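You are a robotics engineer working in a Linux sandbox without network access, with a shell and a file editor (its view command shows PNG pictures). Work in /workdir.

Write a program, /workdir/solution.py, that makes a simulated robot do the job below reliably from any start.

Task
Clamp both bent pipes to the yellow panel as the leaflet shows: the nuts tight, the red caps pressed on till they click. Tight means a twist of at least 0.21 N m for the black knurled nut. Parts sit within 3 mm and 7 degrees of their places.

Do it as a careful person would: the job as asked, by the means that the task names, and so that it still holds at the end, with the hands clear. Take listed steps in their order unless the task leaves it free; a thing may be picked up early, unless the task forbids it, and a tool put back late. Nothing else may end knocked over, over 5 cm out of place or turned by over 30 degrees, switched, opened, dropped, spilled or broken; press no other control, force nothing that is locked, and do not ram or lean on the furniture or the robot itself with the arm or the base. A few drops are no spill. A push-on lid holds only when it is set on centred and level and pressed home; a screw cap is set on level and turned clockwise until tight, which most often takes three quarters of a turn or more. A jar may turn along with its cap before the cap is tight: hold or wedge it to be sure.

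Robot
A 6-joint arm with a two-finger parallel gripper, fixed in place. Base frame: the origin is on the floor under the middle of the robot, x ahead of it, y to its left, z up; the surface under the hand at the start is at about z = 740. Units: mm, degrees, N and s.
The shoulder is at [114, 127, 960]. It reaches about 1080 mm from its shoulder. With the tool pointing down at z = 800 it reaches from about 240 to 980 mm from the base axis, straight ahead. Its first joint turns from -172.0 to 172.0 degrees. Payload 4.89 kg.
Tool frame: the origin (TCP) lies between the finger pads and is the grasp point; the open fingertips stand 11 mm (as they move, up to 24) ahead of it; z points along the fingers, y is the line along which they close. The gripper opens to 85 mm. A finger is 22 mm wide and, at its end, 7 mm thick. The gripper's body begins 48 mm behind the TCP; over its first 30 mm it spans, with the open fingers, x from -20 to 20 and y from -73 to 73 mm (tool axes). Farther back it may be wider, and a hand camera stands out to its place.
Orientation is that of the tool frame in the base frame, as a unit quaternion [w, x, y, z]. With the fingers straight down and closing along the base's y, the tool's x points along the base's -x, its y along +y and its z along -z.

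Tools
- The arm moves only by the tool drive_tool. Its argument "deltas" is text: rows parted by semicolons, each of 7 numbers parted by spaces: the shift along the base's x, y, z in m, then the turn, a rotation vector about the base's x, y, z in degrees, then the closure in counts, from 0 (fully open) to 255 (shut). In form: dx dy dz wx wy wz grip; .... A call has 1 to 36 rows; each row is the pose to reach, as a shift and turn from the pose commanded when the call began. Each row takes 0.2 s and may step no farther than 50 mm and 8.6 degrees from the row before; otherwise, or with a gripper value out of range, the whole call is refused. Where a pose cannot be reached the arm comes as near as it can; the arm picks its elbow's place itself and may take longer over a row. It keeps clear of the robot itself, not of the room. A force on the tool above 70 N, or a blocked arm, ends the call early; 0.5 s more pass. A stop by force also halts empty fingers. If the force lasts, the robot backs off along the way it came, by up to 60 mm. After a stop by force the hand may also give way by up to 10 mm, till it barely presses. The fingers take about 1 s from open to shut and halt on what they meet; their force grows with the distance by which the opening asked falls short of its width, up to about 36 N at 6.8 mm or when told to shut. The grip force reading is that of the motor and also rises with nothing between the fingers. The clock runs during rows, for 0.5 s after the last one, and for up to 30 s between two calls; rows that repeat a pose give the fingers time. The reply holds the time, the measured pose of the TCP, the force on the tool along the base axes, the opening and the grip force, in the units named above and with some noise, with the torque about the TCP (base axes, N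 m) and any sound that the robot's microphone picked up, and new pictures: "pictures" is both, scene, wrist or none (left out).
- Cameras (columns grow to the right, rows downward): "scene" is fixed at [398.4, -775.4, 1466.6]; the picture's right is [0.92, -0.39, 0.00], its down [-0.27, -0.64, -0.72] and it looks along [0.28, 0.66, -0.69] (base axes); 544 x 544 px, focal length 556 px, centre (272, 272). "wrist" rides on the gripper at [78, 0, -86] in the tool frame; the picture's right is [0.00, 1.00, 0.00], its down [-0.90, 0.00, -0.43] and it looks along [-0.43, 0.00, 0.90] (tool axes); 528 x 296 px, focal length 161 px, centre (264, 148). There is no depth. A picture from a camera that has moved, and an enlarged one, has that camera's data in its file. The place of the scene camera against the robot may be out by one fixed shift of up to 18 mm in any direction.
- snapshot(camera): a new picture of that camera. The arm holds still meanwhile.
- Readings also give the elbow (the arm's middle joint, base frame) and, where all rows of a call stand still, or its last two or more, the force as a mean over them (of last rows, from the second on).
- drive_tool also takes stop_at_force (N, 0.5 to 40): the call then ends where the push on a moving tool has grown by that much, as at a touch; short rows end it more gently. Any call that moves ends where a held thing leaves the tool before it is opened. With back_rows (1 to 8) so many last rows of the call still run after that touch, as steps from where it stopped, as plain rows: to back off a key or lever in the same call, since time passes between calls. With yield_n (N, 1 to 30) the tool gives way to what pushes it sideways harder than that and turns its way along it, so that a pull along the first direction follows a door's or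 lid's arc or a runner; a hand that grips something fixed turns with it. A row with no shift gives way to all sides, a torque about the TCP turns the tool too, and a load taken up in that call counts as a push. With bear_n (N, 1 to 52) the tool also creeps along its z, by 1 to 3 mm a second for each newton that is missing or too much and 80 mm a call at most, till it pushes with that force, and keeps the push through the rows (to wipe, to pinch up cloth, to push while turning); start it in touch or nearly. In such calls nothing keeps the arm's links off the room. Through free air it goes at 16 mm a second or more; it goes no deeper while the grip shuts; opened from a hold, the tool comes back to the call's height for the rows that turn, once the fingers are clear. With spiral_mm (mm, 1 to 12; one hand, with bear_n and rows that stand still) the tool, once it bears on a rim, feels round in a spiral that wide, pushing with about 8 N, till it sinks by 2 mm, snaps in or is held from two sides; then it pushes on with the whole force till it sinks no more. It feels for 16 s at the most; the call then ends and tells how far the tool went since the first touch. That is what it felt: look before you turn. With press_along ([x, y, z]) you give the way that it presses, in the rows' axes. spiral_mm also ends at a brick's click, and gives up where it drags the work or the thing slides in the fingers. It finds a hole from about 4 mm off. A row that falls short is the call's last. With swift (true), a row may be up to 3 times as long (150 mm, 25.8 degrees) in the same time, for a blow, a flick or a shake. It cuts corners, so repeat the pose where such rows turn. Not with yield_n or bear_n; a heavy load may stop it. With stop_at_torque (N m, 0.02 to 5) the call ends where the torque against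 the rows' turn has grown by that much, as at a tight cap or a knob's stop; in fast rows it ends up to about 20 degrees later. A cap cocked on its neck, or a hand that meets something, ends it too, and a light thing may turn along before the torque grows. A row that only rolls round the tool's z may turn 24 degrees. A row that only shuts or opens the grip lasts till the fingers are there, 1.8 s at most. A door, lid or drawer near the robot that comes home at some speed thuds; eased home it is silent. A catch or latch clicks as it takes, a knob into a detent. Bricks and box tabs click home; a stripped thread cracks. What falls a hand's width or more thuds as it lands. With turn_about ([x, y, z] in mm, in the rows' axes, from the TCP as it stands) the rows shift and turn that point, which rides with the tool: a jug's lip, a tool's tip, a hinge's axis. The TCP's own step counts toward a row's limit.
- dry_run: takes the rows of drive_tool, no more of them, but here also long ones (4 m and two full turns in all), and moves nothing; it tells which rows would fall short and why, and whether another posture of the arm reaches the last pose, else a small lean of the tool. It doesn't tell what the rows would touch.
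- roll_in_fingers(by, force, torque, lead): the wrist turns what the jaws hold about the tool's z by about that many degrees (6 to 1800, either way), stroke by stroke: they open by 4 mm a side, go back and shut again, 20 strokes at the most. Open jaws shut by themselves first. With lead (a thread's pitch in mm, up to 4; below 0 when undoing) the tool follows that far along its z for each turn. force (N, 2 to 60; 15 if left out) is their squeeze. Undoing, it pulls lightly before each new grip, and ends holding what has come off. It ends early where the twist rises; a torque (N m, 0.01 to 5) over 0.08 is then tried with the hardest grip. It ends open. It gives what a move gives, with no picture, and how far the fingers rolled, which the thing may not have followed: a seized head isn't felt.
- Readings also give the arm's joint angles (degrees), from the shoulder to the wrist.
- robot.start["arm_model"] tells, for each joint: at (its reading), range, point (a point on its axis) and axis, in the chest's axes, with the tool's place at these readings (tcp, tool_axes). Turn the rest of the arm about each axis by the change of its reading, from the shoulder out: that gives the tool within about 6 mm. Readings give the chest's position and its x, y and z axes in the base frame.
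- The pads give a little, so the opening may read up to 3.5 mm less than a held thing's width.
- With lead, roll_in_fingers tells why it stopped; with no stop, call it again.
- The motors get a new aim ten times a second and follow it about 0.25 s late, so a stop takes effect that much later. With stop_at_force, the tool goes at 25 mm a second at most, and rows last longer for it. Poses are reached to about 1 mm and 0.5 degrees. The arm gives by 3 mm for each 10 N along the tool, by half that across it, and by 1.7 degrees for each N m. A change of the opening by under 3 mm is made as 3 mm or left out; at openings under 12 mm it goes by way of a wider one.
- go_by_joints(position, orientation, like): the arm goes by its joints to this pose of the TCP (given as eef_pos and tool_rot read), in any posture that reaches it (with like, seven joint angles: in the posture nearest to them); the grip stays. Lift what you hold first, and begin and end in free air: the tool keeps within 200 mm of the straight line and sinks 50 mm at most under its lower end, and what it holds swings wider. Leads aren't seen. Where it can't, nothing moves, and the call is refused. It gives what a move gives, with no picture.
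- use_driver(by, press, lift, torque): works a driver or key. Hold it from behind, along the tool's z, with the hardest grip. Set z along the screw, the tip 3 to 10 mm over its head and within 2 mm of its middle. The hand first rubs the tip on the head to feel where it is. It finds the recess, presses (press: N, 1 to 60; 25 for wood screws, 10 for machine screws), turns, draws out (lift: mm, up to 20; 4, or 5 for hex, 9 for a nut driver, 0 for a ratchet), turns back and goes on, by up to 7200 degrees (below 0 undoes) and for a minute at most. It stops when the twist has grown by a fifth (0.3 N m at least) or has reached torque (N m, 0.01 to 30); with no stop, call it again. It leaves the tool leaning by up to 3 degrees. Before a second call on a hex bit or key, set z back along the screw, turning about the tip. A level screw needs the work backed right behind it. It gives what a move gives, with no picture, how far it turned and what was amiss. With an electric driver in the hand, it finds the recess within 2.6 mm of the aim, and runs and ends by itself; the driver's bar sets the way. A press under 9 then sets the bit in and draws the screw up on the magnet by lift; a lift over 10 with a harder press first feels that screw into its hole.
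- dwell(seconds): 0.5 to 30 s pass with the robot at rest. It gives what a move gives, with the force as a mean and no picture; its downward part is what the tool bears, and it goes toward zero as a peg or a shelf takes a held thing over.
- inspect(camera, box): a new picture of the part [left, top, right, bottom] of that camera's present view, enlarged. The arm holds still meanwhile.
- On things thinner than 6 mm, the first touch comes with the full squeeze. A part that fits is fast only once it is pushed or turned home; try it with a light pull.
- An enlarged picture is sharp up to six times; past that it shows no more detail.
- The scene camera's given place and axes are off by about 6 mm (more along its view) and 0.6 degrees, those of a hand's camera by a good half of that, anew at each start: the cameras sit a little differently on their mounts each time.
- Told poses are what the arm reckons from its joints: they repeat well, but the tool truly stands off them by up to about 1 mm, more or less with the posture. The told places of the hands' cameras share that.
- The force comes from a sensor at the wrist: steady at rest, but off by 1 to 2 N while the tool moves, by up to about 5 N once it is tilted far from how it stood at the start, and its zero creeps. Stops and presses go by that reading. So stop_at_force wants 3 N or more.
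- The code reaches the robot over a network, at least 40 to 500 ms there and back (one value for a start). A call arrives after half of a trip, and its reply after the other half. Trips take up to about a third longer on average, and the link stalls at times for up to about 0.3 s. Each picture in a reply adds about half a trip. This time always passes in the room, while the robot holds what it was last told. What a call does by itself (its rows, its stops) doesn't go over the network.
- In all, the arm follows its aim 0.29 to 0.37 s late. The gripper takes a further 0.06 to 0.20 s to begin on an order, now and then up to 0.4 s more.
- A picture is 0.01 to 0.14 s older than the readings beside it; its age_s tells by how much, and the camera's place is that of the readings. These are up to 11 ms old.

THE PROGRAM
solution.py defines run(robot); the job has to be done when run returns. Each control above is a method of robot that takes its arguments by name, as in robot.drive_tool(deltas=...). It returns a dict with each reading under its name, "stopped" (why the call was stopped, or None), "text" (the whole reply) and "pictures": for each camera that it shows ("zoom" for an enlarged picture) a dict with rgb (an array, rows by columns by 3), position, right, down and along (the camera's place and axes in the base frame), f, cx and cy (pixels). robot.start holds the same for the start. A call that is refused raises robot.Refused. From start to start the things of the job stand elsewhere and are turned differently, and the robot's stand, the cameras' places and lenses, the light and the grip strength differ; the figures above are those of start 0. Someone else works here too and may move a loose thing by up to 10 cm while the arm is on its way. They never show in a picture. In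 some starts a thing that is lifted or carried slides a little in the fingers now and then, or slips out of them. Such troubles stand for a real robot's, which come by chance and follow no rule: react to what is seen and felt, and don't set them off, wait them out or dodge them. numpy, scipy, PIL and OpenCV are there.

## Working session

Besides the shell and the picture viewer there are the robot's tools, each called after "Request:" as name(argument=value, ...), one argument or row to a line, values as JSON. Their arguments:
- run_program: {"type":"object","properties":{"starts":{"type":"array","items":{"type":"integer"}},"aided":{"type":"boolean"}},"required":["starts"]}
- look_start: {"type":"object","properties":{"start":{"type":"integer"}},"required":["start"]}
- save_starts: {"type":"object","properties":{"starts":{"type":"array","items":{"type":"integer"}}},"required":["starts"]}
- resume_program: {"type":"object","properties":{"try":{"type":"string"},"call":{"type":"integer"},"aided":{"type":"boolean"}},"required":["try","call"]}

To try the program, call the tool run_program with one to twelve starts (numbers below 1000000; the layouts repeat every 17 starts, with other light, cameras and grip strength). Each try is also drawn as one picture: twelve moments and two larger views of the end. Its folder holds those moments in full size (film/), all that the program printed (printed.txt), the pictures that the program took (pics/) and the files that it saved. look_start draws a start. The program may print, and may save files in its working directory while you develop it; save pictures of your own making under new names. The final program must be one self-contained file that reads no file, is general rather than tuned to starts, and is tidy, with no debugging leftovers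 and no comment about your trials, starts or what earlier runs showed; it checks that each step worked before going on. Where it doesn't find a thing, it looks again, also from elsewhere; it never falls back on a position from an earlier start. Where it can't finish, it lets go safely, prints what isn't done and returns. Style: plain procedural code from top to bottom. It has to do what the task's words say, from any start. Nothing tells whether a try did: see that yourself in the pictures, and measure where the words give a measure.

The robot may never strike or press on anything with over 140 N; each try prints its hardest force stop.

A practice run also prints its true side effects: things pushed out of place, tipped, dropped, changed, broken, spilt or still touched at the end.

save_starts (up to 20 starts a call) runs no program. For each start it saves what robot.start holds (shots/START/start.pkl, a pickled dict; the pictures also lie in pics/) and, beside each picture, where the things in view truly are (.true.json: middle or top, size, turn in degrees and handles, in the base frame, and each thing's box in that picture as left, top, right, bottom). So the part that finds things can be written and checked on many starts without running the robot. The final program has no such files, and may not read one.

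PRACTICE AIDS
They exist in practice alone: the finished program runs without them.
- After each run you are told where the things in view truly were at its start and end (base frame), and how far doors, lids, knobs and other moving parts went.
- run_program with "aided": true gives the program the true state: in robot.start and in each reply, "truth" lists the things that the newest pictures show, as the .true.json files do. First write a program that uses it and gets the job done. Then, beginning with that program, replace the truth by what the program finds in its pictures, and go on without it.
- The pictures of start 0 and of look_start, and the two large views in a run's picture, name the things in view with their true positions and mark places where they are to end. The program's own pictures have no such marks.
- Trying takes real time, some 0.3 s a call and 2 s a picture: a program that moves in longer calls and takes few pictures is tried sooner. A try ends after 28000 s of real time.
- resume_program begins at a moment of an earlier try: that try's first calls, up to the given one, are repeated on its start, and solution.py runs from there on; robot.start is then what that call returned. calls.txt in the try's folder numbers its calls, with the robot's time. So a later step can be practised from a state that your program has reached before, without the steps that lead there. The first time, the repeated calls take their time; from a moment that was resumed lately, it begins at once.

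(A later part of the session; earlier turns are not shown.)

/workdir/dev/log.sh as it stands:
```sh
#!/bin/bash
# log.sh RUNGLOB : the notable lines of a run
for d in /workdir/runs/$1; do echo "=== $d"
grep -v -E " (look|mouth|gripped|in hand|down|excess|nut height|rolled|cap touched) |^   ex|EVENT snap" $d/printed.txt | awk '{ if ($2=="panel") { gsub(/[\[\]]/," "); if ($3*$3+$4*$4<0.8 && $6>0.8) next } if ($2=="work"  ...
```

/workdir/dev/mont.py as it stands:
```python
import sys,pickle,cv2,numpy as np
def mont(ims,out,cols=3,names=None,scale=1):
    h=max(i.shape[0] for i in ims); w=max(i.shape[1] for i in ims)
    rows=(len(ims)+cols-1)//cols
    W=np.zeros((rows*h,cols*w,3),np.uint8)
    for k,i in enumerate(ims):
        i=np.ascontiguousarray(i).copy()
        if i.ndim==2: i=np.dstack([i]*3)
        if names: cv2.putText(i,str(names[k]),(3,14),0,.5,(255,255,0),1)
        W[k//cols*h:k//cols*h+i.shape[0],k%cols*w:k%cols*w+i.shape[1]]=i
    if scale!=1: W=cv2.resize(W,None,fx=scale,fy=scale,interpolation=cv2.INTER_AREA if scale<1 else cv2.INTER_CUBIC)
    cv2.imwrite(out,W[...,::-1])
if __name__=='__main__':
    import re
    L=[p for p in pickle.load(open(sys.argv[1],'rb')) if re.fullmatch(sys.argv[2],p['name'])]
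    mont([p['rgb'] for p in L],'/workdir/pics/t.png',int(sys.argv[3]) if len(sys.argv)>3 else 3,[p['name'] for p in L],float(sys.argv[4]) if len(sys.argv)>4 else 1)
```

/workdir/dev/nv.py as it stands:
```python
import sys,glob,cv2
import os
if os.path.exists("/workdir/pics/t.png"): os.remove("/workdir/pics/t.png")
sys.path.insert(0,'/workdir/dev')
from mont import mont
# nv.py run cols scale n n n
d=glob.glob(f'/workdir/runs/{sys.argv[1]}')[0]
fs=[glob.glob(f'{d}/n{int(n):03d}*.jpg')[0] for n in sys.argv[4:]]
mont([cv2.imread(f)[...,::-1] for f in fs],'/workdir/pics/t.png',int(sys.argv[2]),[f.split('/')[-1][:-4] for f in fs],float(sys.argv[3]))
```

```bash
cd /workdir; dev/log.sh "060*" 200
```

```text
=== /workdir/runs/060_start54
  23.4 all sides 1.00 
  31.2 EVENT None the force on the tool passed its limit at 70 N (the readings are from after the stop) [723.  -76.9 776.6] 19.60 
  60.0 found ['cap', 'cap', 'cap', 'cap', 'inner', 'lower', 'lower', 'lower', 'nut', 'nut', 'nut', 'outer', 'plate', 'plate', 'plate', 'upper', 'upper', 'upper'] [768.36 -77.19 752.65] 0.07 
== STEP 21 lower 2 t=60.0
== STEP 20 lower 0 t=128.6
 158.9 EVENT thud None [671.8  73.5 885.6] 80.80 
 158.9 DROPPED lower [-96.18 150.9  132.95] 
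 161.5 PUT BACK False 
 211.1 examined lower 4.23 [-102.72  164.19  -11.62] [-0. -0.  1.] [n004]
 211.1 STOCK [] [] 
== STEP 19 lower 1 t=272.7
== STEP 18 outer 0 t=328.6
 374.6 DROPPED outer [-125.28  153.19  178.45] 
 376.5 PUT BACK False 
 421.8 spot pipe [(0.96, array([610.88, 227.76]), 128), (0.93, array([607.88, 230.76]), 128), (0.9, array([604.88, 230.76]), 128)] 
 435.0 free pipe outer 0.97 [610.33 233.27 754.49] [0.05 0.09 0.99] [n015]
 472.4 pipe mouths outer 0.91 [609.25 229.98 754.71] [0.06 0.06 1.  ] [n016]
 472.4 STOCK [] [] 
 530.3 pipe lies outer [0.34 0.49 2.61 0.5  1.46 2.69] 4.21 0.69 
 565.5 pipe lies outer [ 0.81  0.19  0.28  0.19  0.54 -0.32] 1.77 -0.16 
== STEP 17 inner 0 t=620.0
 698.0 pipe lies inner [-0.73  1.66 -0.76  1.66 -0.74  1.63] 4.83 -0.01 
 738.9 work in True 4.80 4.0(6) 4.0 2.8 2.0 0.0 end 0.0 
== STEP 16 outer 0 t=781.2
== STEP 15 upper 2 t=831.2
== STEP 14 upper 0 t=897.2
 930.5 DROPPED upper [-87.7   84.83 133.25] 
 932.8 PUT BACK False 
 979.6 examined lower 3.84 [-174.46  167.92    3.89] [-0.76 -0.64 -0.03] [n033]
 979.6 STOCK [] ['upper'] 
 979.6 RIGHT upper [ 0.77  0.64 -0.  ] ((24.44), (56.0), (52.22), (37.77), array([0., 0., 1.]), array([607.98, 152.76, 740.65])) 
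1070.7 examined lower 3.82 [-160.48  229.99    5.49] [ 0.  0. -1.] [n034]
1070.7 STOCK [] [] 
== STEP 13 upper 1 t=1130.4
1161.4 EVENT thud None [664.6 -56.1 886.1] 80.80 
1161.4 DROPPED upper [-104.14   20.98  133.45] 
1163.7 PUT BACK False 
1209.2 examined lower 3.45 [-96.42  -1.27  17.32] [-0.  0. -1.] [n038]
1209.2 STOCK [] ['upper'] 
1209.2 RIGHT upper [ 0. -0.  1.] ((16.54), (30.0), (4.93), (5.21), array([0., 0., 1.]), array([668.4 , 167.93, 740.65])) 
1293.8 examined lower 3.92 [-99.96 244.94   5.4 ] [ 0.    0.01 -1.  ] [n039]
1293.8 STOCK [] [] 
== STEP 12 plate 2 t=1354.8
1416.1 work in True 2.40 0.9(8) 0.9 0.6 end 0.6 
== STEP 11 plate 0 t=1438.8
1488.0 DROPPED plate [-14.23  48.61 132.75] 
1490.3 PUT BACK False 
1541.1 examined plate 3.86 [13.43  2.87 11.76] [ 0.05  0.01 -1.  ] [n045]
1541.1 STOCK [] ['plate'] 
1541.1 RIGHT plate [ 0.05  0.01 -1.  ] ((241.40), (36.0), (13.41), (13.44), array([ 0.,  0., -1.]), array([788.28, 168.01, 751.25])) 
1635.3 examined plate 3.64 [ 20.77 244.93  -0.42] [ 0.01 -0.03 -1.  ] [n046]
1635.3 STOCK [] ['plate'] 
1635.3 RIGHT plate [-0. -0. -1.] ((125.14), (36.0), (31.89), (58.10), array([-0.94,  0.34, -0.  ]), array([ 613.62, -298.94,  768.65])) 
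1712.5 examined plate 3.70 [ 36.99 323.34  -0.59] [-0.   -0.04 -1.  ] [n047]
1712.5 STOCK [] ['plate'] 
1712.5 RIGHT plate [ 0.  0. -1.] ((126.88), (36.0), (34.13), (55.86), array([-0.77,  0.64, -0.  ]), array([ 612.7 , -300.54,  768.65])) 
1805.0 examined plate 1.29 [-77.53  15.    17.5 ] [-0.97  0.    0.26] [n048]
1823.5 examined plate 1.00 [-190.68 -192.68   76.4 ] [-0.81  0.    0.59] [n049]
1823.5 STOCK ['plate'] [] 
== STEP 10 plate 1 t=1879.5
1902.0 FETCH FAILED plate 0 False 
1945.0 examined plate 1.32 [-84.22  -8.67  20.14] [-0.99 -0.01 -0.14] [n052]
1945.0 STOCK ['plate'] [] 
1945.0 FETCH FAILED plate 0 False 
1992.1 examined plate 1.31 [-83.74  -4.37  19.65] [-1.   0.  -0.1] [n053]
2010.7 examined plate 0.71 [-177.9  -266.09   82.44] [-0.8   0.01  0.6 ] [n054]
2029.4 examined plate 2.55 [-156.17 -222.58   16.16] [-0.76  0.65  0.  ] [n055]
2029.4 STOCK [] ['plate'] 
2029.4 RIGHT plate [-0.76  0.65 -0.  ] ((24.41), (36.0), (38.89), (51.10), array([0., 0., 1.]), array([608.14, 152.55, 740.65])) 
2121.5 examined plate 4.02 [-160.15  229.39  -11.79] [ 0. -0.  1.] [n056]
2121.5 STOCK [] [] 
== STEP 9 nut 2 t=2171.7
2221.3 RESEAT plate 2 0.52 
== STEP 8 nut 0 t=2281.7
== STEP 7 nut 1 t=2335.5
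== STEP 6 nut 2 t=2386.9
== STEP 5 nut 0 t=2386.9
== STEP 4 cap 0 t=2386.9
2429.9 spiral [ 1.34  0.81 -0.69] [-0.2, -1.4, -0.5] it sank and bears again, or is held from two sides 
2443.5 cap pressed -1.26 1 [-0.6, -1.3, 1.2] 
== STEP 3 cap 1 t=2446.8
2479.2 EVENT thud None [ 600.  -501.1  885.9] 45.60 
2479.2 DROPPED cap [-169.26 -423.97  133.25] 
2481.1 PUT BACK False 
2540.0 examined cap 3.63 [ 122.21 -313.63    5.88] [ 0.01 -0.01 -1.  ] [n070]
2540.0 STOCK [] ['cap'] 
2540.0 RIGHT cap [-0. -0. -1.] ((133.78), 20.7, (36.90), (53.09), array([-1.,  0., -0.]), array([631.48, 152.92, 751.  ])) 
2634.8 examined cap 3.20 [-135.98  229.18   -0.98] [-1.    0.01 -0.02] [n071]
2634.8 STOCK [] ['cap'] 
2634.8 RIGHT cap [-1.    0.01 -0.  ] ((117.41), 20.7, (10.05), (5.23), array([-1.,  0., -0.]), array([631.48, 152.92, 751.  ])) 
2713.0 examined cap 3.19 [-135.71  229.82   -0.76] [-1.    0.   -0.02] [n072]
2713.0 STOCK [] ['cap'] 
2713.0 RIGHT cap [-1.  0.  0.] ((117.24), 20.7, (5.67), (1.06), array([-1.,  0., -0.]), array([631.48, 152.92, 751.  ])) 
2791.1 examined cap 3.15 [-137.37  229.67   -0.43] [-1.   -0.   -0.03] [n073]
2791.1 STOCK [] ['cap'] 
2791.1 RIGHT cap [-1. -0.  0.] ((44.93), 20.7, (28.11), (62.34), array([0., 0., 1.]), array([ 638.89, -312.05,  740.65])) 
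2875.8 examined cap 3.60 [-130.32 -234.59  -11.2 ] [-0.01  0.01  1.  ] [n074]
2875.8 STOCK [] [] 
2909.1 EVENT thud None [ 631.8 -102.3  885.6] 45.60 
2909.1 DROPPED cap [-136.46  -25.05  132.95] 
2911.1 PUT BACK False 
2956.2 examined cap 3.61 [-131.22   13.61    5.6 ] [-0.   -0.02 -1.  ] [n077]
2956.2 STOCK [] ['cap'] 
2956.2 RIGHT cap [ 0.  0. -1.] ((138.93), 20.7, (32.76), (57.23), array([-1.,  0., -0.]), array([631.24, 152.73, 751.  ])) 
3042.4 examined cap 3.14 [-136.49  233.68   -0.69] [-1.   -0.02 -0.04] [n078]
3042.4 STOCK [] ['cap'] 
3042.4 RIGHT cap [-1.   -0.02 -0.  ] ((117.12), 20.7, (7.38), (1.49), array([-1.,  0., -0.]), array([631.24, 152.73, 751.  ])) 
3120.8 examined cap 3.24 [-136.69  232.12   -0.28] [-1.   -0.03 -0.03] [n079]
3120.8 STOCK [] ['cap'] 
3120.8 RIGHT cap [-1.   -0.03 -0.  ] ((117.05), 20.7, (3.94), (0.43), array([-1.,  0., -0.]), array([631.24, 152.73, 751.  ])) 
3199.2 examined cap 3.24 [-135.75  234.01   -0.75] [-1.    0.   -0.03] [n080]
3199.2 STOCK [] ['cap'] 
3199.2 RIGHT cap [-1.  0.  0.] ((117.53), 20.7, (4.28), (0.07), array([-1.,  0., -0.]), array([631.24, 152.73, 751.  ])) 
3278.9 examined cap 3.29 [-136.44  214.44   -0.53] [-1.    0.04 -0.03] [n081]
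3278.9 STOCK [] ['cap'] 
3278.9 RIGHT cap [-1.    0.04  0.  ] ((53.76), 20.7, (28.24), (62.59), array([0., 0., 1.]), array([622.74, 152.73, 740.65])) 
3366.8 examined cap 3.58 [-145.02  229.96  -11.31] [-0.01 -0.02  1.  ] [n082]
3366.8 STOCK [] [] 
3399.4 EVENT thud None [ 632.9 -265.8  885.4] 45.60 
3399.4 DROPPED cap [-135.76 -188.37  132.75] 
3401.3 PUT BACK False 
3445.3 examined cap 3.66 [-101.91 -178.13  -11.23] [-0.01  0.01  1.  ] [n085]
3445.3 STOCK [] [] 
3505.4 cap pressed -3.16 1 [-6.1, -1.8, 15.1] 
== STEP 2 cap 2 t=3510.4
3544.3 EVENT thud None [645.8 -92.9 885.6] 45.60 
3544.3 DROPPED cap [-122.58  -15.45  132.95] 
3546.1 PUT BACK False 
3590.4 examined cap 3.16 [-103.02   -1.4     0.66] [-0.   -0.01  1.  ] [n091]
3590.4 STOCK [] ['cap'] 
3590.4 RIGHT cap [-0.   -0.01  1.  ] ((22.24), 20.7, (5.30), (4.71), array([0., 0., 1.]), array([667.86, 167.59, 740.65])) 
3679.2 examined cap 3.56 [-99.47 245.84 -11.07] [-0.01 -0.02  1.  ] [n092]
3679.2 STOCK [] [] 
3714.5 EVENT thud None [700.5  65.3 886. ] 45.60 
3714.5 DROPPED cap [-67.41 142.56 133.35] 
3716.8 PUT BACK False 
3764.6 examined cap 2.88 [-128.06  164.01   -0.56] [-0.05 -1.   -0.06] [n095]
3764.6 STOCK [] ['cap'] 
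3764.6 RIGHT cap [-0.05 -1.    0.  ] ((119.01), 20.7, (7.33), (0.86), array([ 0.77, -0.64,  0.  ]), array([ 632.13, -306.92,  751.  ])) 
3844.7 examined cap 3.10 [-135.12 -227.73   -0.43] [ 0.76 -0.65 -0.05] [n096]
3844.7 STOCK [] ['cap'] 
3844.7 RIGHT cap [ 0.76 -0.65 -0.  ] ((117.03), 20.7, (4.42), (2.04), array([ 0.77, -0.64,  0.  ]), array([ 632.13, -306.92,  751.  ])) 
3920.9 examined cap 3.20 [-135.21 -227.51   -0.66] [ 0.79 -0.61 -0.04] [n097]
3920.9 STOCK [] ['cap'] 
3920.9 RIGHT cap [ 0.79 -0.61  0.  ] ((49.20), 20.7, (51.19), (39.12), array([0., 0., 1.]), array([622.75, 152.59, 740.65])) 
4012.0 examined cap 3.68 [-145.23  229.97  -11.03] [ 0.01 -0.    1.  ] [n098]
4012.0 STOCK [] [] 
4068.5 cap pressed -3.46 0 [-4.8, 1.2, 7.1] 
4086.3 cap pressed -3.26 0 [-2.7, -0.6, 6.7] 
4105.2 cap pressed -3.16 0 [-3.1, -0.2, 6.2] 
FAILED: ('a cap does not click',) ['_run_module_as_main', '_run_code', '<module>', 'run', 'fit_cap'] [670.   18.6 886. ] [-1.1, -0.5, -0.4]
Stopped: a cap does not click.
Not done: 2 x cap.
4110.4 PUT BACK False 
=== /workdir/runs/060_start55
  19.3 all sides 0.99 
  47.8 found ['cap', 'cap', 'cap', 'cap', 'inner', 'lower', 'lower', 'lower', 'nut', 'nut', 'nut', 'outer', 'plate', 'plate', 'plate', 'upper', 'upper', 'upper'] [717.94 -77.85 752.26] -0.08 
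== STEP 21 lower 2 t=47.8
== STEP 20 lower 0 t=107.3
== STEP 19 lower 1 t=159.6
 179.8 FETCH FAILED lower 1 True 
 221.3 examined lower 4.12 [-158.32  345.29  -11.83] [-0.01 -0.    1.  ] [n006]
 221.3 STOCK [] [] 
== STEP 18 outer 0 t=267.2
 318.4 pipe lies outer [-0.09 -0.41  3.95 -0.37  1.9   3.5 ] 4.19 1.22 
 346.2 pipe lies outer [-1.62 -1.01 -0.89 -1.01 -1.25 -0.3 ] 0.74 0.22 
 378.4 work in True -2.40 1.3(6) 1.3 1.1 0.9 2.7 R(-3,13) 3.3 3.4 R(3,12) 3.4 3.8 5.2 R(-2,9) 5.0 5.0 4.4 3.7 3.5 2.4 -0.1 end -0.1 
 399.7 work in True 3.60 2.1(6) 2.0 1.0 -0.2 end -0.2 
== STEP 17 inner 0 t=435.6
 474.3 DROPPED inner [ -3.31  15.97 178.24] 
 475.9 PUT BACK False 
 495.2 spot pipe [(0.75, array([ 827.85, -109.12]), 12), (0.77, array([ 824.85, -112.12]), 8), (0.77, array([ 818.85, -112.11]), 8)] 
 510.9 free pipe inner 0.83 [ 811.17 -105.02  791.57] [-0.28 -0.08  0.96] [n021]
 538.1 pipe mouths inner 0.78 [ 809.03 -105.79  791.01] [-0.3  -0.08  0.95] [n022]
 538.1 STOCK [] [] 
 553.0 FETCH FAILED inner 1 True 
 574.0 spot pipe [(0.74, array([ 830.79, -111.87]), 8), (0.76, array([ 821.79, -108.86]), 12), (0.76, array([ 815.79, -108.85]), 12)] 
 589.0 free pipe inner 0.82 [ 810.87 -105.91  792.13] [-0.29 -0.08  0.95] [n024]
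 613.7 pipe mouths inner 0.82 [ 809.14 -105.73  792.13] [-0.31 -0.08  0.95] [n025]
 613.7 STOCK [] [] 
 627.0 FETCH FAILED inner 1 True 
 646.7 spot pipe [(0.71, array([ 821.79, -108.86]), 16), (0.73, array([ 818.79, -111.86]), 12), (0.74, array([ 812.79, -105.85]), 16)] 
 662.7 free pipe inner 0.82 [ 811.91 -105.27  790.45] [-0.27 -0.08  0.96] [n027]
 690.1 pipe mouths inner 0.82 [ 808.87 -105.77  790.73] [-0.3  -0.08  0.95] [n028]
 690.1 STOCK [] [] 
 703.1 FETCH FAILED inner 1 True 
 722.8 spot pipe [(0.72, array([ 833.79, -105.87]), 12), (0.79, array([ 824.79, -105.86]), 12), (0.81, array([ 818.79, -108.86]), 12)] 
 738.0 free pipe inner 0.83 [ 810.96 -105.7   790.99] [-0.28 -0.08  0.96] [n030]
 761.2 pipe mouths inner 0.72 [ 808.79 -105.69  789.99] [-0.3  -0.08  0.95] [n031]
 761.2 STOCK [] [] 
 774.0 FETCH FAILED inner 1 True 
 793.8 spot pipe [(0.73, array([ 827.78, -114.87]), 8), (0.74, array([ 821.79, -111.86]), 12), (0.74, array([ 812.79, -105.85]), 16)] 
 808.5 free pipe inner 0.83 [ 810.91 -105.28  791.63] [-0.29 -0.08  0.95] [n033]
 835.8 pipe mouths inner 0.77 [ 809.14 -105.8   791.64] [-0.31 -0.08  0.95] [n034]
 835.8 STOCK [] [] 
 848.9 FETCH FAILED inner 1 True 
 868.6 spot pipe [(0.75, array([ 830.8 , -102.87]), 16), (0.79, array([ 824.79, -105.86]), 12), (0.78, array([ 818.79, -111.86]), 8)] 
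 884.3 free pipe inner 0.82 [ 810.99 -105.03  791.59] [-0.28 -0.08  0.96] [n036]
 911.5 pipe mouths inner 0.85 [ 809.14 -105.85  791.97] [-0.31 -0.08  0.95] [n037]
 911.5 STOCK [] [] 
 924.7 FETCH FAILED inner 1 True 
 944.3 spot pipe [(0.74, array([ 827.79, -108.87]), 12), (0.76, array([ 824.79, -111.86]), 8), (0.75, array([ 815.79, -108.85]), 12)] 
 959.6 free pipe inner 0.82 [ 811.1  -105.29  790.97] [-0.28 -0.08  0.96] [n039]
 986.7 pipe mouths inner 0.73 [ 809.11 -105.87  790.72] [-0.3  -0.08  0.95] [n040]
 986.7 STOCK [] [] 
FAILED: ('no small pipe can be picked up',) ['_run_module_as_main', '_run_code', '<module>', 'run', 'fit_pipe', 'fetch'] [ 832.8 -297.   884.8] [-0.2, 0.0, -0.5]
Stopped: no small pipe can be picked up.
Not done: 1 x small pipe, 3 x upper clamp half, 3 x cover plate, 3 x nut, 4 x cap.
 986.7 PUT BACK False 
```

```bash
cd /workdir; awk '$1>1600 && $1<1830' runs/060_start54/printed.txt | cut -c1-220 | sed 's/np.float64//g'; grep -A1 -E "n07[0-4]|n046|n047|n055" runs/060_start54/printed.txt | grep "ex[0-9]"; python3 dev/nv.py '060_start54' 3 1.0 45 46 47 55 71 78; cat dev/u9.py
```

```text
1635.3 examined plate 3.64 [ 20.77 244.93  -0.42] [ 0.01 -0.03 -1.  ] [n046]
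1635.3 STOCK [] ['plate'] 
1635.3 RIGHT plate [-0. -0. -1.] ((125.14956021332642), (36.0), (31.890832765594578), (58.10916723440543), array([-0.94,  0.34, -0.  ]), array([ 613.62, -298.94,  768.65])) 
1654.0 gripped plate 36.00 lean 31.89 0.00 29.50 [0.0, -0.9, 1.6] [783.97 167.76 768.86] 
1712.5 examined plate 3.70 [ 36.99 323.34  -0.59] [-0.   -0.04 -1.  ] [n047]
1712.5 STOCK [] ['plate'] 
1712.5 RIGHT plate [ 0.  0. -1.] ((126.88588951958725), (36.0), (34.13412260928605), (55.86587739071388), array([-0.77,  0.64, -0.  ]), array([ 612.7 , -300.54,  768.65])) 
1733.0 gripped plate 36.00 lean 34.13 36.40 36.80 [0.6, -1.2, 2.1] [796.77 246.4  766.97] 
1752.7 set down 0.45 [-1.9, -2.6, 0.0] 36.40 
1805.0 examined plate 1.29 [-77.53  15.    17.5 ] [-0.97  0.    0.26] [n048]
1823.5 examined plate 1.00 [-190.68 -192.68   76.4 ] [-0.81  0.    0.59] [n049]
1823.5 STOCK ['plate'] [] 
   ex07
   ex08
   ex14
   ex16
   ex17
   ex18
   ex19
   ex20
from off import *
import time
d=loadex('../runs/046_start52/ex01.pkl'); cell.chance=np.random.default_rng(0)
cell.start=pickle.load(open('../shots/1/start.pkl','rb'))
for kind in ('lower','plate','nut','cap'):
    for R in [frame(roll=180),frame(roll=90),frame(pitch=90)][:2 if kind in ROUND else 3]:
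        m=cell.panel@frame(-120,260,0,cell.chance.uniform(0,360))@R; m[2,3]=cell.table+np.linalg.norm(m[2,:3]*SIZES[kind])/2
        th=SimpleNamespace(kind=kind,pose=settled(kind,m@inverse(middle_of(kind))))
        t=time.time(); pl=plan_righting(th)
        if pl is None: print(kind,th.pose[:3,2],None); continue
        a,b=th.pose@pl.grip.pose,pl.goal@pl.grip.pose; w=pl.grip.width
        print(kind,th.pose[2,:3],'->',pl.goal[2,:3],'cost %.1f w %.1f'%(pl.cost,w),'leans %.0f %.0f'%(tilt_of(a)*np.sign(a[2,0]),tilt_of(b)*np.sign(b[2,0])),'tips %.1f %.1f'%tuple(hand_heights(x,w).min()-cell.table for x in(a,b)),'body %.0f %.0f'%tuple(hand_heights(x,w)[:2].min()-cell.table for x in(a,b)),'roll %.0f %.0f fold %.0f %.0f'%(arm_posture(a).roll,arm_posture(b).roll,arm_posture(a).fold,arm_posture(b).fold),carried(inverse(cell.panel),pl.goal[:3,3]),'%.1f s'%(time.time()-t))
```

View /workdir/pics/t.png

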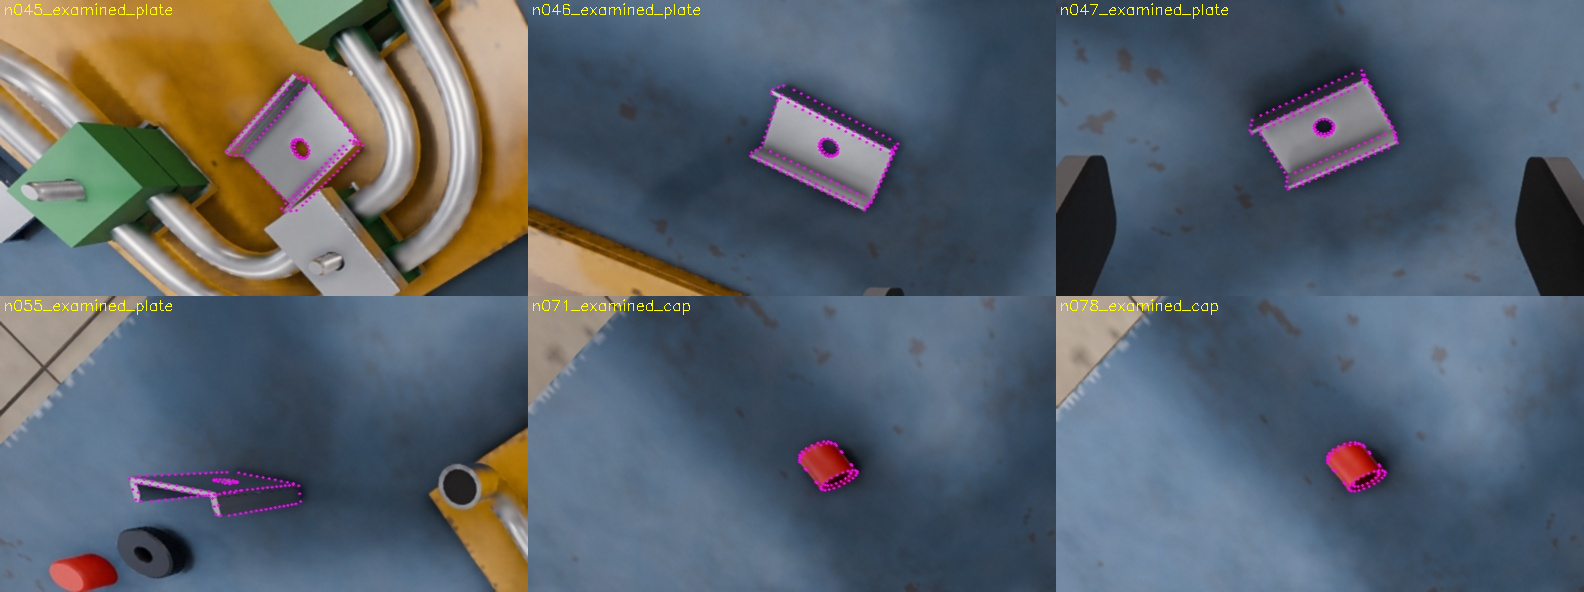

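```bash
cd /workdir && wc -l src/*.py && cat dev/build.py dev/ed.py && cat src/a_base.py
```

```text
   471 src/a_base.py
   126 src/b_panel.py
   308 src/c_find.py
   176 src/d_plan.py
   264 src/e_hand.py
   501 src/e_stray.py
   111 src/f_fit.py
   210 src/g_job.py
  2167 total
# build.py            -> dev/sol.py only
# build.py dev        -> solution.py with notes
# build.py final      -> solution.py without
# build.py RUN LEFT   -> solution.py that resumes RUN at the step with LEFT steps left
import glob,sys,re
s=''.join(open(f).read() for f in sorted(glob.glob('/workdir/src/[a-z]_*.py')))
dev=s+open('/workdir/dev/notes.py').read()
open('/workdir/dev/sol.py','w').write(dev)
a=sys.argv[1:]
if a==['dev']: open('/workdir/solution.py','w').write(dev)
elif a==['final']: open('/workdir/solution.py','w').write(''.join(l for l in s.splitlines(True) if not l.rstrip().endswith('# DEV')))
elif a:
    d=glob.glob('/workdir/runs/'+a[0]+'*')[0]; left=int(a[1]); stop=int(a[2]) if len(a)>2 else 0
    dev=dev.replace('    begin(robot)\n    studs','    restore(robot,"%s/s%02d.state")\n    studs'%(d,left)).replace('        calibrate()\n        _, cell.loose = survey()\n','        steps=steps[-%d:len(steps)-%d]\n'%(left,stop)).replace('checkpoint(len(steps),','checkpoint(len(steps)+%d,'%stop)
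    open('/workdir/solution.py','w').write(dev)
    t=re.search(r'== STEP %d .* t=([\d.]+)'%left,open(d+'/printed.txt').read()).group(1)
    print(d.split('/')[-1],[l for l in open(d+'/calls.txt') if ' %s s'%t in l])
A,B,C,D,E,S,F,G=['/workdir/src/'+x+'.py' for x in 'a_base b_panel c_find d_plan e_hand e_stray f_fit g_job'.split()]
def sub(path,a,b):
    s=open(path).read(); assert s.count(a)==1,(path,a,s.count(a))
    open(path,'w').write(s.replace(a,b))
def between(path,a,b,new):
    s=open(path).read(); i=s.index(a); j=s.index(b,i+1) if b else len(s)
    open(path,'w').write(s[:i]+new+s[j:])
"""Clamp two bent pipes to the yellow panel, in the order of the leaflet.

Lower clamp halves, pipes, upper halves, cover plates, nuts, caps. Parts are found
with the hand camera, measured again in the fingers, set down by feel and checked.
Lengths are in mm, angles in degrees; poses are 4 x 4 matrices in the base frame.
"""
from collections import Counter
from functools import cache, partial
from types import SimpleNamespace

import cv2
import numpy as np
from scipy.ndimage import gaussian_filter
from scipy.spatial import cKDTree
from scipy.spatial.distance import cdist
from scipy.spatial.transform import Rotation

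NOMINAL_TABLE = 740.0
TABLE_EXTENT = ((-250.0, 380.0), (-610.0, 610.0))  # the part that is searched, from the panel's middle
LEAFLET_SIZE = (420.0, 320.0)
LEAFLET_SLOPE = 65.0

# The panel. Its frame lies in the middle of its top, x towards the pipes' bow.
PANEL_SIZE = (220.0, 270.0, 12.0)
STUDS = [(-13.0, 80.0, 90.0), (-13.0, -80.0, 90.0), (70.3, 0.0, 0.0)]  # x, y, turn of the clamp
STUD_TOP = 53.5
CHANNEL_SIZE = (58.0, 37.4, 7.5)
CHANNEL_FLOOR = 3.0
PANEL_VIEWS = [(-50, 105, 210, 0), (30, -40, 230, 85), (-50, -105, 210, 0), (40, 60, 240, -100), (-60, 40, 180, -40)]

# The parts. Each one's frame lies in the middle of its underside as it is to be fitted.
HALF_SIZE = (56.0, 30.0, 17.3)
PLATE_SIZE = (56.0, 36.0, 10.6)
NUT_SIZE = (30.0, 30.0, 15.6)
NUT_BOSS = (8.0, 6.5)  # the radius and the height of the boss under the knurled rim
CAP_SIZE = (20.7, 20.7, 17.0)
SIZES = {"lower": HALF_SIZE, "upper": HALF_SIZE, "plate": PLATE_SIZE, "nut": NUT_SIZE, "cap": CAP_SIZE}
ROUND = ("nut", "cap")
NAMES = {"lower": "lower clamp half", "outer": "large pipe", "inner": "small pipe", "upper": "upper clamp half",
         "plate": "cover plate", "nut": "nut", "cap": "cap"}
COLOURS = {"lower": "green", "upper": "green", "cap": "red", "plate": "grey", "nut": "grey", "inner": "grey", "outer": "grey"}
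NEEDED = {"lower": 3, "outer": 1, "inner": 1, "upper": 3, "plate": 3, "nut": 3, "cap": 4}
HOLE_RADIUS = 4.5
GROOVE_OFFSET = 15.0
TUBE_RADIUS = 7.5
PLATE_SHEET = 2.0
CAP_DEPTH = 12.6
THREAD_PITCH = 1.25
TWIST_NEEDED, TWIST_WANTED = 0.23, 0.30  # N m; a weak grip slips on the knurl before the second
CAP_FORCE = 52.0  # the hardest push on a cap, N

# The pipes. Their frames lie on the tube's axis in the middle of the bow, x away from the ends.
PIPES = {"inner": SimpleNamespace(half_width=65.0, corner=30.0, length=126.0),
         "outer": SimpleNamespace(half_width=95.0, corner=60.0, length=183.0)}
END_HEIGHT = 60.5
END_BEND = 22.0
BAND_RISE = 1.7  # the middle of the band that looks like steel lies this far above the axis

# The hand.
FULL_OPENING = 85.0
CAMERA_IN_TOOL = np.array([77.5, 0.0, -86.6])
MOUNT_PLAY = (8, 8, 8, 0.8, 0.8, 0.8)  # how far the hand camera may sit off its told place
ABOVE_FINGERS = [114, 2, 414, 170]  # the part of the hand camera's picture that the fingers leave free
POINTING_DOWN = np.diag([-1.0, 1.0, -1.0, 1.0])
WRIST_RADIUS = 62.0
FINGER_PLAY = 12.0  # how much wider than a thing the fingers come down
RELEASE_PLAY = 8.0
HOVER_HEIGHT = 145.0
SEATED = 0.9  # a part that stands higher than this is not down on its seat
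BEARING = 8.0  # the push with which a thing is worked into its seat, N
SIDE_FORCE = 6.5  # a harder push from the side may shift the panel, N
STIFFNESS = 2.5  # of arm and fingers together, N/mm
# How far the fingertips stay above a part's underside, taken across and along; and above a pipe's axis.
TIP_HEIGHTS = {"lower": (7.0, 5.0), "upper": (9.0, 4.0), "plate": (2.0, 2.0), "nut": (4.5, 4.5), "cap": (5.0, 5.0)}
PIPE_TIPS = {"inner": 30.0, "outer": 26.0}
LEANS = (0, 8, 16, 24, 32)
LIKELY, SURE = 1.8, 2.6  # scores of a part that is made out where it has fallen

cell = SimpleNamespace()  # the robot, its last reading and what is known of the work place


class Failed(Exception):
    """A step that could not be done."""


# ---------------------------------------------------------------- poses

def frame(x=0.0, y=0.0, z=0.0, yaw=0.0, pitch=0.0, roll=0.0):
    pose = np.eye(4)
    pose[:3, :3] = Rotation.from_euler("ZYX", [yaw, pitch, roll], degrees=True).as_matrix()
    pose[:3, 3] = x, y, z
    return pose


def nudges(steps):
    """Poses from rows of a shift and a rotation vector."""
    steps = np.asarray(steps, float)
    poses = np.tile(np.eye(4), steps.shape[:-1] + (1, 1))
    poses[..., :3, :3] = Rotation.from_rotvec(steps[..., 3:], degrees=True).as_matrix()
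    poses[..., :3, 3] = steps[..., :3]
    return poses


def inverse(pose):
    return np.linalg.inv(pose)


def carried(pose, points):
    return np.asarray(points, float) @ pose[:3, :3].T + pose[:3, 3]


def turned(poses, vectors):
    """The vectors turned by each of the poses, as an array of poses by vectors."""
    return vectors @ poses[:, :3, :3].transpose(0, 2, 1)


def carried_by_all(poses, points):
    return turned(poses, points) + poses[:, None, :3, 3]


def raised(pose, height):
    return frame(z=height) @ pose


def yaw_of(pose):
    return np.degrees(np.arctan2(-pose[0, 1], pose[1, 1]))


def tilt_of(pose):
    return np.degrees(np.arccos(min(1.0, abs(pose[2, 2]))))


def wrapped(angle, period=360.0):
    return (angle + period / 2) % period - period / 2


def apart(a, b):
    """The level distance between two poses."""
    return float(np.hypot(*(a[:2, 3] - b[:2, 3])))


def turn_between(a, b):
    return Rotation.from_matrix(b[:3, :3] @ a[:3, :3].T).as_rotvec(degrees=True)


# ---------------------------------------------------------------- the arm

def tool_pose():
    w, x, y, z = cell.reading["tool_rot"]
    pose = np.eye(4)
    pose[:3, :3] = Rotation.from_quat([x, y, z, w]).as_matrix()
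    pose[:3, 3] = cell.reading["eef_pos"]
    return pose


def opening():
    return float(cell.reading["grip_width"])


def load():
    """The force on the tool, less what it was when the tool last came to rest in free air."""
    return np.subtract(cell.reading["ft_force"], cell.tare)


def tip_length(width):
    """How far the fingertips stand ahead of the TCP; they swing on parallel links."""
    link = 57.15
    return 24.1 - link + np.sqrt(link ** 2 - (width / 2 - 5.7) ** 2)


def arm_posture(pose):
    """For a tool pose: the reach that is left, the middles of the wrist's housings, how far the hand
    is folded sideways towards the forearm, and the angle of the last joint."""
    points, axes, tcp = (np.array(cell.start["arm_model"][key]) for key in ("point", "axis", "tcp"))
    sideways, hand_axis = axes[1], axes[6]
    in_plane = lambda v: np.linalg.norm(v - sideways * (v @ sideways))
    full_reach = in_plane(points[3] - points[1]) + in_plane(points[4] - points[3])
    hand_length = (tcp - points[5]) @ hand_axis
    wrist_link = np.linalg.norm(tcp - hand_length * hand_axis - points[5])
    offset = (points[5] - points[0]) @ sideways
    shoulder = points[0] + cell.start["chest position"]

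    wrist = pose[:3, 3] - hand_length * pose[:3, 2] - shoulder
    swing = np.arctan2(wrist[1], wrist[0]) - np.arcsin(min(1.0, offset / np.hypot(*wrist[:2])))
    normal = np.array([-np.sin(swing), np.cos(swing), 0.0])
    outward = np.cross(pose[:3, 2], normal)
    outward /= np.linalg.norm(outward)
    housings = np.cumsum([wrist, -wrist_link * outward, -offset * normal], axis=0)
    return SimpleNamespace(spare=full_reach - np.linalg.norm(housings[2]), housings=shoulder + housings,
                           fold=np.degrees(np.arcsin(-pose[:3, 2] @ normal)),
                           roll=np.degrees(np.arctan2(outward @ pose[:3, 1], -outward @ pose[:3, 0])))


def within_reach(pose):
    posture = arm_posture(pose)
    return posture.spare > 12 and abs(posture.roll) < 165 - max(0, tilt_of(pose) - LEANS[-1]) and -58 < posture.fold < 38


def pulled_in(pose):
    """This tool pose, drawn towards the robot as far as it takes for the arm to reach it."""
    pose = pose.copy()
    while arm_posture(pose).spare < 20:
        pose[:2, 3] *= 0.99
    return pose


def drive(steps, **options):
    """Give the arm rows of a shift and a turn, counted from its present aim; tells what stopped it."""
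    rows = [" ".join(f"{n:.5f}" for n in (*np.divide(step[:3], 1000), *step[3:])) + f" {cell.closure}" for step in steps]
    cell.reading = cell.robot.drive_tool(deltas="; ".join(rows), **options)
    if "left the tool" in (cell.reading["stopped"] or ""):
        cell.lost_at = tool_pose()[:3, 3]
    cell.snaps += "snap" in cell.reading.get("heard", "")
    if cell.reading.get("heard") or "left" in str(cell.reading["stopped"]) or (cell.reading["stopped"] and (not options or "70" in cell.reading["stopped"])): note("EVENT", cell.reading.get("heard"), cell.reading["stopped"], tool_pose()[:3, 3], opening())  # DEV
    return cell.reading["stopped"]


def send(poses, **options):
    """Drive through the poses, one row each."""
    here = tool_pose()
    return drive([[*(pose[:3, 3] - here[:3, 3]), *turn_between(here, pose)] for pose in poses], **options)


def shove(shift, turn=0.0):
    """Shift the arm's aim while it bears on something like a spring, and let it settle."""
    return drive([[*shift, 0, 0, turn]] * 2)


def bear(shift=(0, 0, 0), turn=0.0):
    """Shove the tool along while it keeps a steady, light push downwards."""
    shove(np.subtract(shift, (0, 0, np.clip((BEARING - load()[2]) / STIFFNESS, -1, 3))), turn)


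def lean_and_yaw(tool):
    """A tool's turn about the vertical, and the rotation vector that then tips it from straight down."""
    lean = Rotation.align_vectors([tool[:3, 2]], [(0, 0, -1)])[0].as_rotvec(degrees=True)
    return lean, yaw_of(nudges([0, 0, 0, *-lean]) @ tool)


def straightened(tool):
    """This tool pose, or an upright one near it if it leans too far to travel in."""
    if tilt_of(tool) < LEANS[-1] + 2:
        return tool
    return pulled_in(frame(*tool[:3, 3], lean_and_yaw(tool)[1]) @ POINTING_DOWN)


def path_to(goal, pace):
    """Rows to the goal, eased in and out; the wrist turns the way that its joint allows, and a pipe stays level."""
    here = tool_pose()
    (first_lean, first_yaw), (last_lean, last_yaw) = lean_and_yaw(here), lean_and_yaw(goal)
    yaw = wrapped(last_yaw - first_yaw)
    yaw += 360 * round((arm_posture(here).roll - arm_posture(goal).roll - yaw) / 360)
    lean_turn = yaw if cell.in_hand and cell.in_hand.thing.kind in PIPES else 0.0
    tipping = carried(frame(yaw=-lean_turn), last_lean) - first_lean
    shift = goal[:3, 3] - here[:3, 3]
    steps = np.ones(int(np.ceil(max(np.linalg.norm(shift) / pace, (abs(yaw) + np.linalg.norm(tipping)) / 8.0))) + 1)
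    steps[[0, -1]] = 0.5
    poses = []
    for share in np.cumsum(steps) / steps.sum():
        lean = carried(frame(yaw=share * lean_turn), first_lean + share * tipping)
        poses.append(nudges([*(here[:3, 3] + share * shift), *lean]) @ frame(yaw=first_yaw + share * yaw) @ POINTING_DOWN)
    return poses


def arrived_at(goal):
    here = tool_pose()
    return np.linalg.norm(here[:3, 3] - goal[:3, 3]) < 1.5 and np.linalg.norm(turn_between(here, goal)) < 1.0


def move(goal, pace=45.0):
    """Go straight to the goal through free air and come to rest."""
    for _ in range(4):
        poses = path_to(goal, pace)
        if max(arm_posture(pose).fold for pose in poses) > 48:
            raise Failed("the hand would come too near the forearm")
        stopped = send(poses[:20] if len(poses) > 21 else poses + [goal])
        if stopped and "left the tool" not in stopped:
            raise Failed(f"the arm was stopped on its way: {stopped}")
        if arrived_at(goal):
            cell.tare = cell.reading["ft_force"]
            return
    raise Failed("the arm does not reach its goal")


def feel(goal, force):
    """Go slowly to the goal; true if a touch ended the move."""
    return bool(send(path_to(goal, 12.0), stop_at_force=force))


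def set_opening(width):
    cell.closure = int(np.clip(round(255 - 2.975 * width), 0, 255)) if width < FULL_OPENING else 0
    drive([np.zeros(6)])


# ---------------------------------------------------------------- pictures

def as_picture(data, camera):
    told = np.eye(4)
    u, _, vt = np.linalg.svd(np.stack([data["right"], data["down"], data["along"]], axis=1))
    told[:3, :3] = u @ vt
    told[:3, 3] = data["position"]
    image = cv2.GaussianBlur(np.asarray(data["rgb"], np.float32), (0, 0), 0.8)
    return SimpleNamespace(image=image, told=told, camera=camera, f=data["f"],
                           centre=np.array([data["cx"], data["cy"]]), tool=tool_pose(), opening=opening())


def camera_pose(picture):
    return picture.told @ cell.mounts[picture.camera]


def snapshot(camera="wrist"):
    return as_picture(cell.robot.snapshot(camera=camera)["pictures"][camera], camera)


def view_from(tool):
    """A stand-in for the hand camera's picture at this tool pose, to reckon with."""
    return SimpleNamespace(**{**vars(cell.first_view), "told": tool @ cell.camera_in_tool, "tool": tool, "opening": opening()})


def close_up(points):
    """An enlarged picture of the hand camera that holds these points."""
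    whole = view_from(tool_pose())
    size = np.array(whole.image.shape[1::-1])
    pixels = project(whole, points)
    low, high = np.clip(pixels.min(0), 0, size), np.clip(pixels.max(0), 0, size)
    extent = size * np.clip(((high - low) / size).max(), 1 / 6, 1)
    corner = np.clip((low + high - extent) / 2, 0, size - extent)
    box = [int(round(v)) for v in (*corner, *(corner + extent))]
    return as_picture(cell.robot.inspect(camera="wrist", box=box)["pictures"]["zoom"], "wrist")


def project(picture, points):
    seen = carried(inverse(camera_pose(picture)), points)
    return picture.centre + picture.f * seen[..., :2] / np.maximum(seen[..., 2:], 1e-3)


def unproject(picture, pixels, height):
    """Where the rays through these pixels meet a level plane."""
    pose = camera_pose(picture)
    flat = (np.asarray(pixels, float) - picture.centre) / picture.f
    rays = flat @ pose[:3, :2].T + pose[:3, 2]
    return pose[:3, 3] + rays * (height - pose[2, 3]) / np.minimum(rays[..., 2:], -0.05)


def sample(image, pixels, interpolation=cv2.INTER_LINEAR):
    """The image's values at a two-dimensional array of pixels."""
    spots = np.clip(pixels - 0.5, -1e4, 1e4).astype(np.float32)
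    return cv2.remap(image, spots, None, interpolation, borderMode=cv2.BORDER_REPLICATE)


def hand_boxes(width):
    """The hand as boxes (low corner, high corner) in the tool frame."""
    tip, pad = tip_length(width), width / 2
    boxes = [((-38, -45, -240), (38, 45, -48)), ((30, -25, -150), (105, 25, -68))]
    for low, high in [((-11, pad, tip - 38), (11, pad + 7.5, tip)),
                      ((-8, pad + 7, tip - 38), (8, pad + 14, tip - 17)),
                      ((-14, pad, tip - 55), (14, pad + 28, tip - 36)),
                      ((-20, 0, -80), (20, 62 + 0.13 * width, tip - 52))]:
        boxes += [(low, high), ((low[0], -high[1], low[2]), (high[0], -low[1], high[2]))]
    return np.array(boxes, float)


def in_view(picture, points):
    """Which points lie in the picture and are not hidden by the fingers."""
    points = np.asarray(points, float)
    pixels = project(picture, points)
    visible = np.all((pixels > 2) & (pixels < np.array(picture.image.shape[1::-1]) - 2), axis=-1)
    to_tool = inverse(picture.tool)
    eye = carried(to_tool, camera_pose(picture)[:3, 3])
    rays = carried(to_tool, points) - eye + 1e-6
    for low, high in hand_boxes(picture.opening)[2 if picture.camera == "wrist" else 0:]:
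        first, second = (low - 0.7 - eye) / rays, (high + 0.7 - eye) / rays
        enter, leave = np.minimum(first, second).max(-1), np.maximum(first, second).min(-1)
        visible &= ~((enter < leave) & (enter < 1) & (leave > 0))
    return visible


# ---------------------------------------------------------------- fitting outlines to edges
# An outline is an array of rows: a point on an edge of the thing, and the edge's direction there.

def line(start, end, count, margin=0.08):
    start, end = np.array(start, float), np.array(end, float)
    shares = np.linspace(margin, 1 - margin, count)[:, None]
    direction = (end - start) / np.linalg.norm(end - start)
    return np.hstack([start + (end - start) * shares, np.tile(direction, (count, 1))])


def ring(radius, height, count=24, x=0.0, y=0.0):
    angle = np.linspace(0, 2 * np.pi, count, endpoint=False)
    cos, sin, zero = np.cos(angle), np.sin(angle), np.zeros(count)
    return np.stack([x + radius * cos, y + radius * sin, zero + height, -sin, cos, zero], axis=1)


def rectangle(length, width, height, count):
    corners = [(x * length / 2, y * width / 2, height) for x, y in ((1, 1), (-1, 1), (-1, -1), (1, -1))]
    return np.vstack([line(corners[i - 1], corners[i], count) for i in range(4)])


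def visible_outline(picture, outline, pose):
    edges = outline(carried(inverse(pose), camera_pose(picture)[:3, 3]))
    return edges[in_view(picture, carried(pose, edges[:, :3]))]


def find_edges(picture, edges, pose, reach):
    """Seek the picture's edge across each point of the outline.

    Gives the planes through the camera that hold the edges found (normals, in the
    camera's axes), which were found, and the size of a pixel there."""
    points = carried(pose, edges[:, :3])
    pixels = project(picture, points)
    along = project(picture, points + 0.1 * edges[:, 3:] @ pose[:3, :3].T) - pixels
    along /= np.linalg.norm(along, axis=1, keepdims=True) + 1e-9
    across = along[:, ::-1] * [1, -1]
    pixel_size = np.median(carried(inverse(camera_pose(picture)), points)[:, 2]) / picture.f
    span = max(2.0, reach / pixel_size)
    offsets = np.arange(-span - 1, span + 1.01, 0.5)
    spots = pixels[:, None] + offsets[:, None] * across[:, None]
    profile = sum(sample(picture.image, spots + k * along[:, None], cv2.INTER_CUBIC) for k in (-3, -1.5, 0, 1.5, 3)) / 5
    slope = np.linalg.norm(profile[:, 2:] - profile[:, :-2], axis=2)
    before, peak, after = slope[:, :-2], slope[:, 1:-1], slope[:, 2:]
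    offsets = offsets[2:-2]
    merit = np.sqrt(peak) * (peak >= np.maximum(before, after)) * np.exp(-0.5 * (offsets / span) ** 2)
    best = np.arange(len(edges)), merit.argmax(1)
    bend = np.minimum(before[best] - 2 * peak[best] + after[best], -1e-6)
    shift = offsets[best[1]] + 0.25 * np.clip((before[best] - after[best]) / bend, -1, 1)
    level = np.linalg.norm(profile[best[0], best[1] + 2], axis=1)
    found = merit[best] ** 2 > 1.5 + 0.012 * level
    rays = np.c_[(pixels + shift[:, None] * across - picture.centre) / picture.f, np.ones(len(edges))]
    normals = np.cross(rays, np.c_[along, np.zeros(len(edges))])
    return normals / (np.linalg.norm(normals, axis=1, keepdims=True) + 1e-9), found, pixel_size


def fit(pictures, outline, pose, spread, reaches, mount_spread=(0,) * 6):
    """Bring the outline onto the pictures' edges; gives the pose and the share of it that is seen.

    The spreads say how far the pose may be off along and about its own axes, and the same for
    the camera on its mount, which is then corrected as well."""
    camera = pictures[0].camera
    spread = np.array([*spread, *mount_spread], float)
    total = np.zeros(12)
    support = 0.0
    for reach in reaches:
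        matches, count = [], 0
        for picture in pictures:
            edges = visible_outline(picture, outline, pose)
            count += len(edges)
            if len(edges):
                normals, found, pixel_size = find_edges(picture, edges, pose, reach)
                matches.append((picture, edges[found, :3], normals[found], pixel_size))
        if count < 8:
            return pose, 0.0
        for _ in range(3):
            stiffness, pull, agreeing = np.eye(12), -total, 0
            for picture, points, normals, pixel_size in matches:
                relative = inverse(camera_pose(picture)) @ pose
                seen = carried(relative, points)
                misses = (seen * normals).sum(1)
                own = normals @ relative[:3, :3]
                rates = spread * np.hstack([own, np.radians(np.cross(points, own)),
                                            -normals, -np.radians(np.cross(seen, normals))])
                tolerance = max(0.35 * reach, 0.6 * pixel_size)
                weights = 1 / (1 + (misses / tolerance) ** 2) ** 2 / tolerance ** 2
                stiffness += rates.T @ (rates * weights[:, None])
                pull = pull - rates.T @ (misses * weights)
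                agreeing += np.sum(np.abs(misses) < max(0.25, 0.7 * pixel_size))
            step = np.linalg.solve(stiffness, pull)
            total += step
            pose = pose @ nudges((step * spread)[:6])
            cell.mounts[camera] = cell.mounts[camera] @ nudges((step * spread)[6:])
            support = agreeing / count
    return pose, support
```

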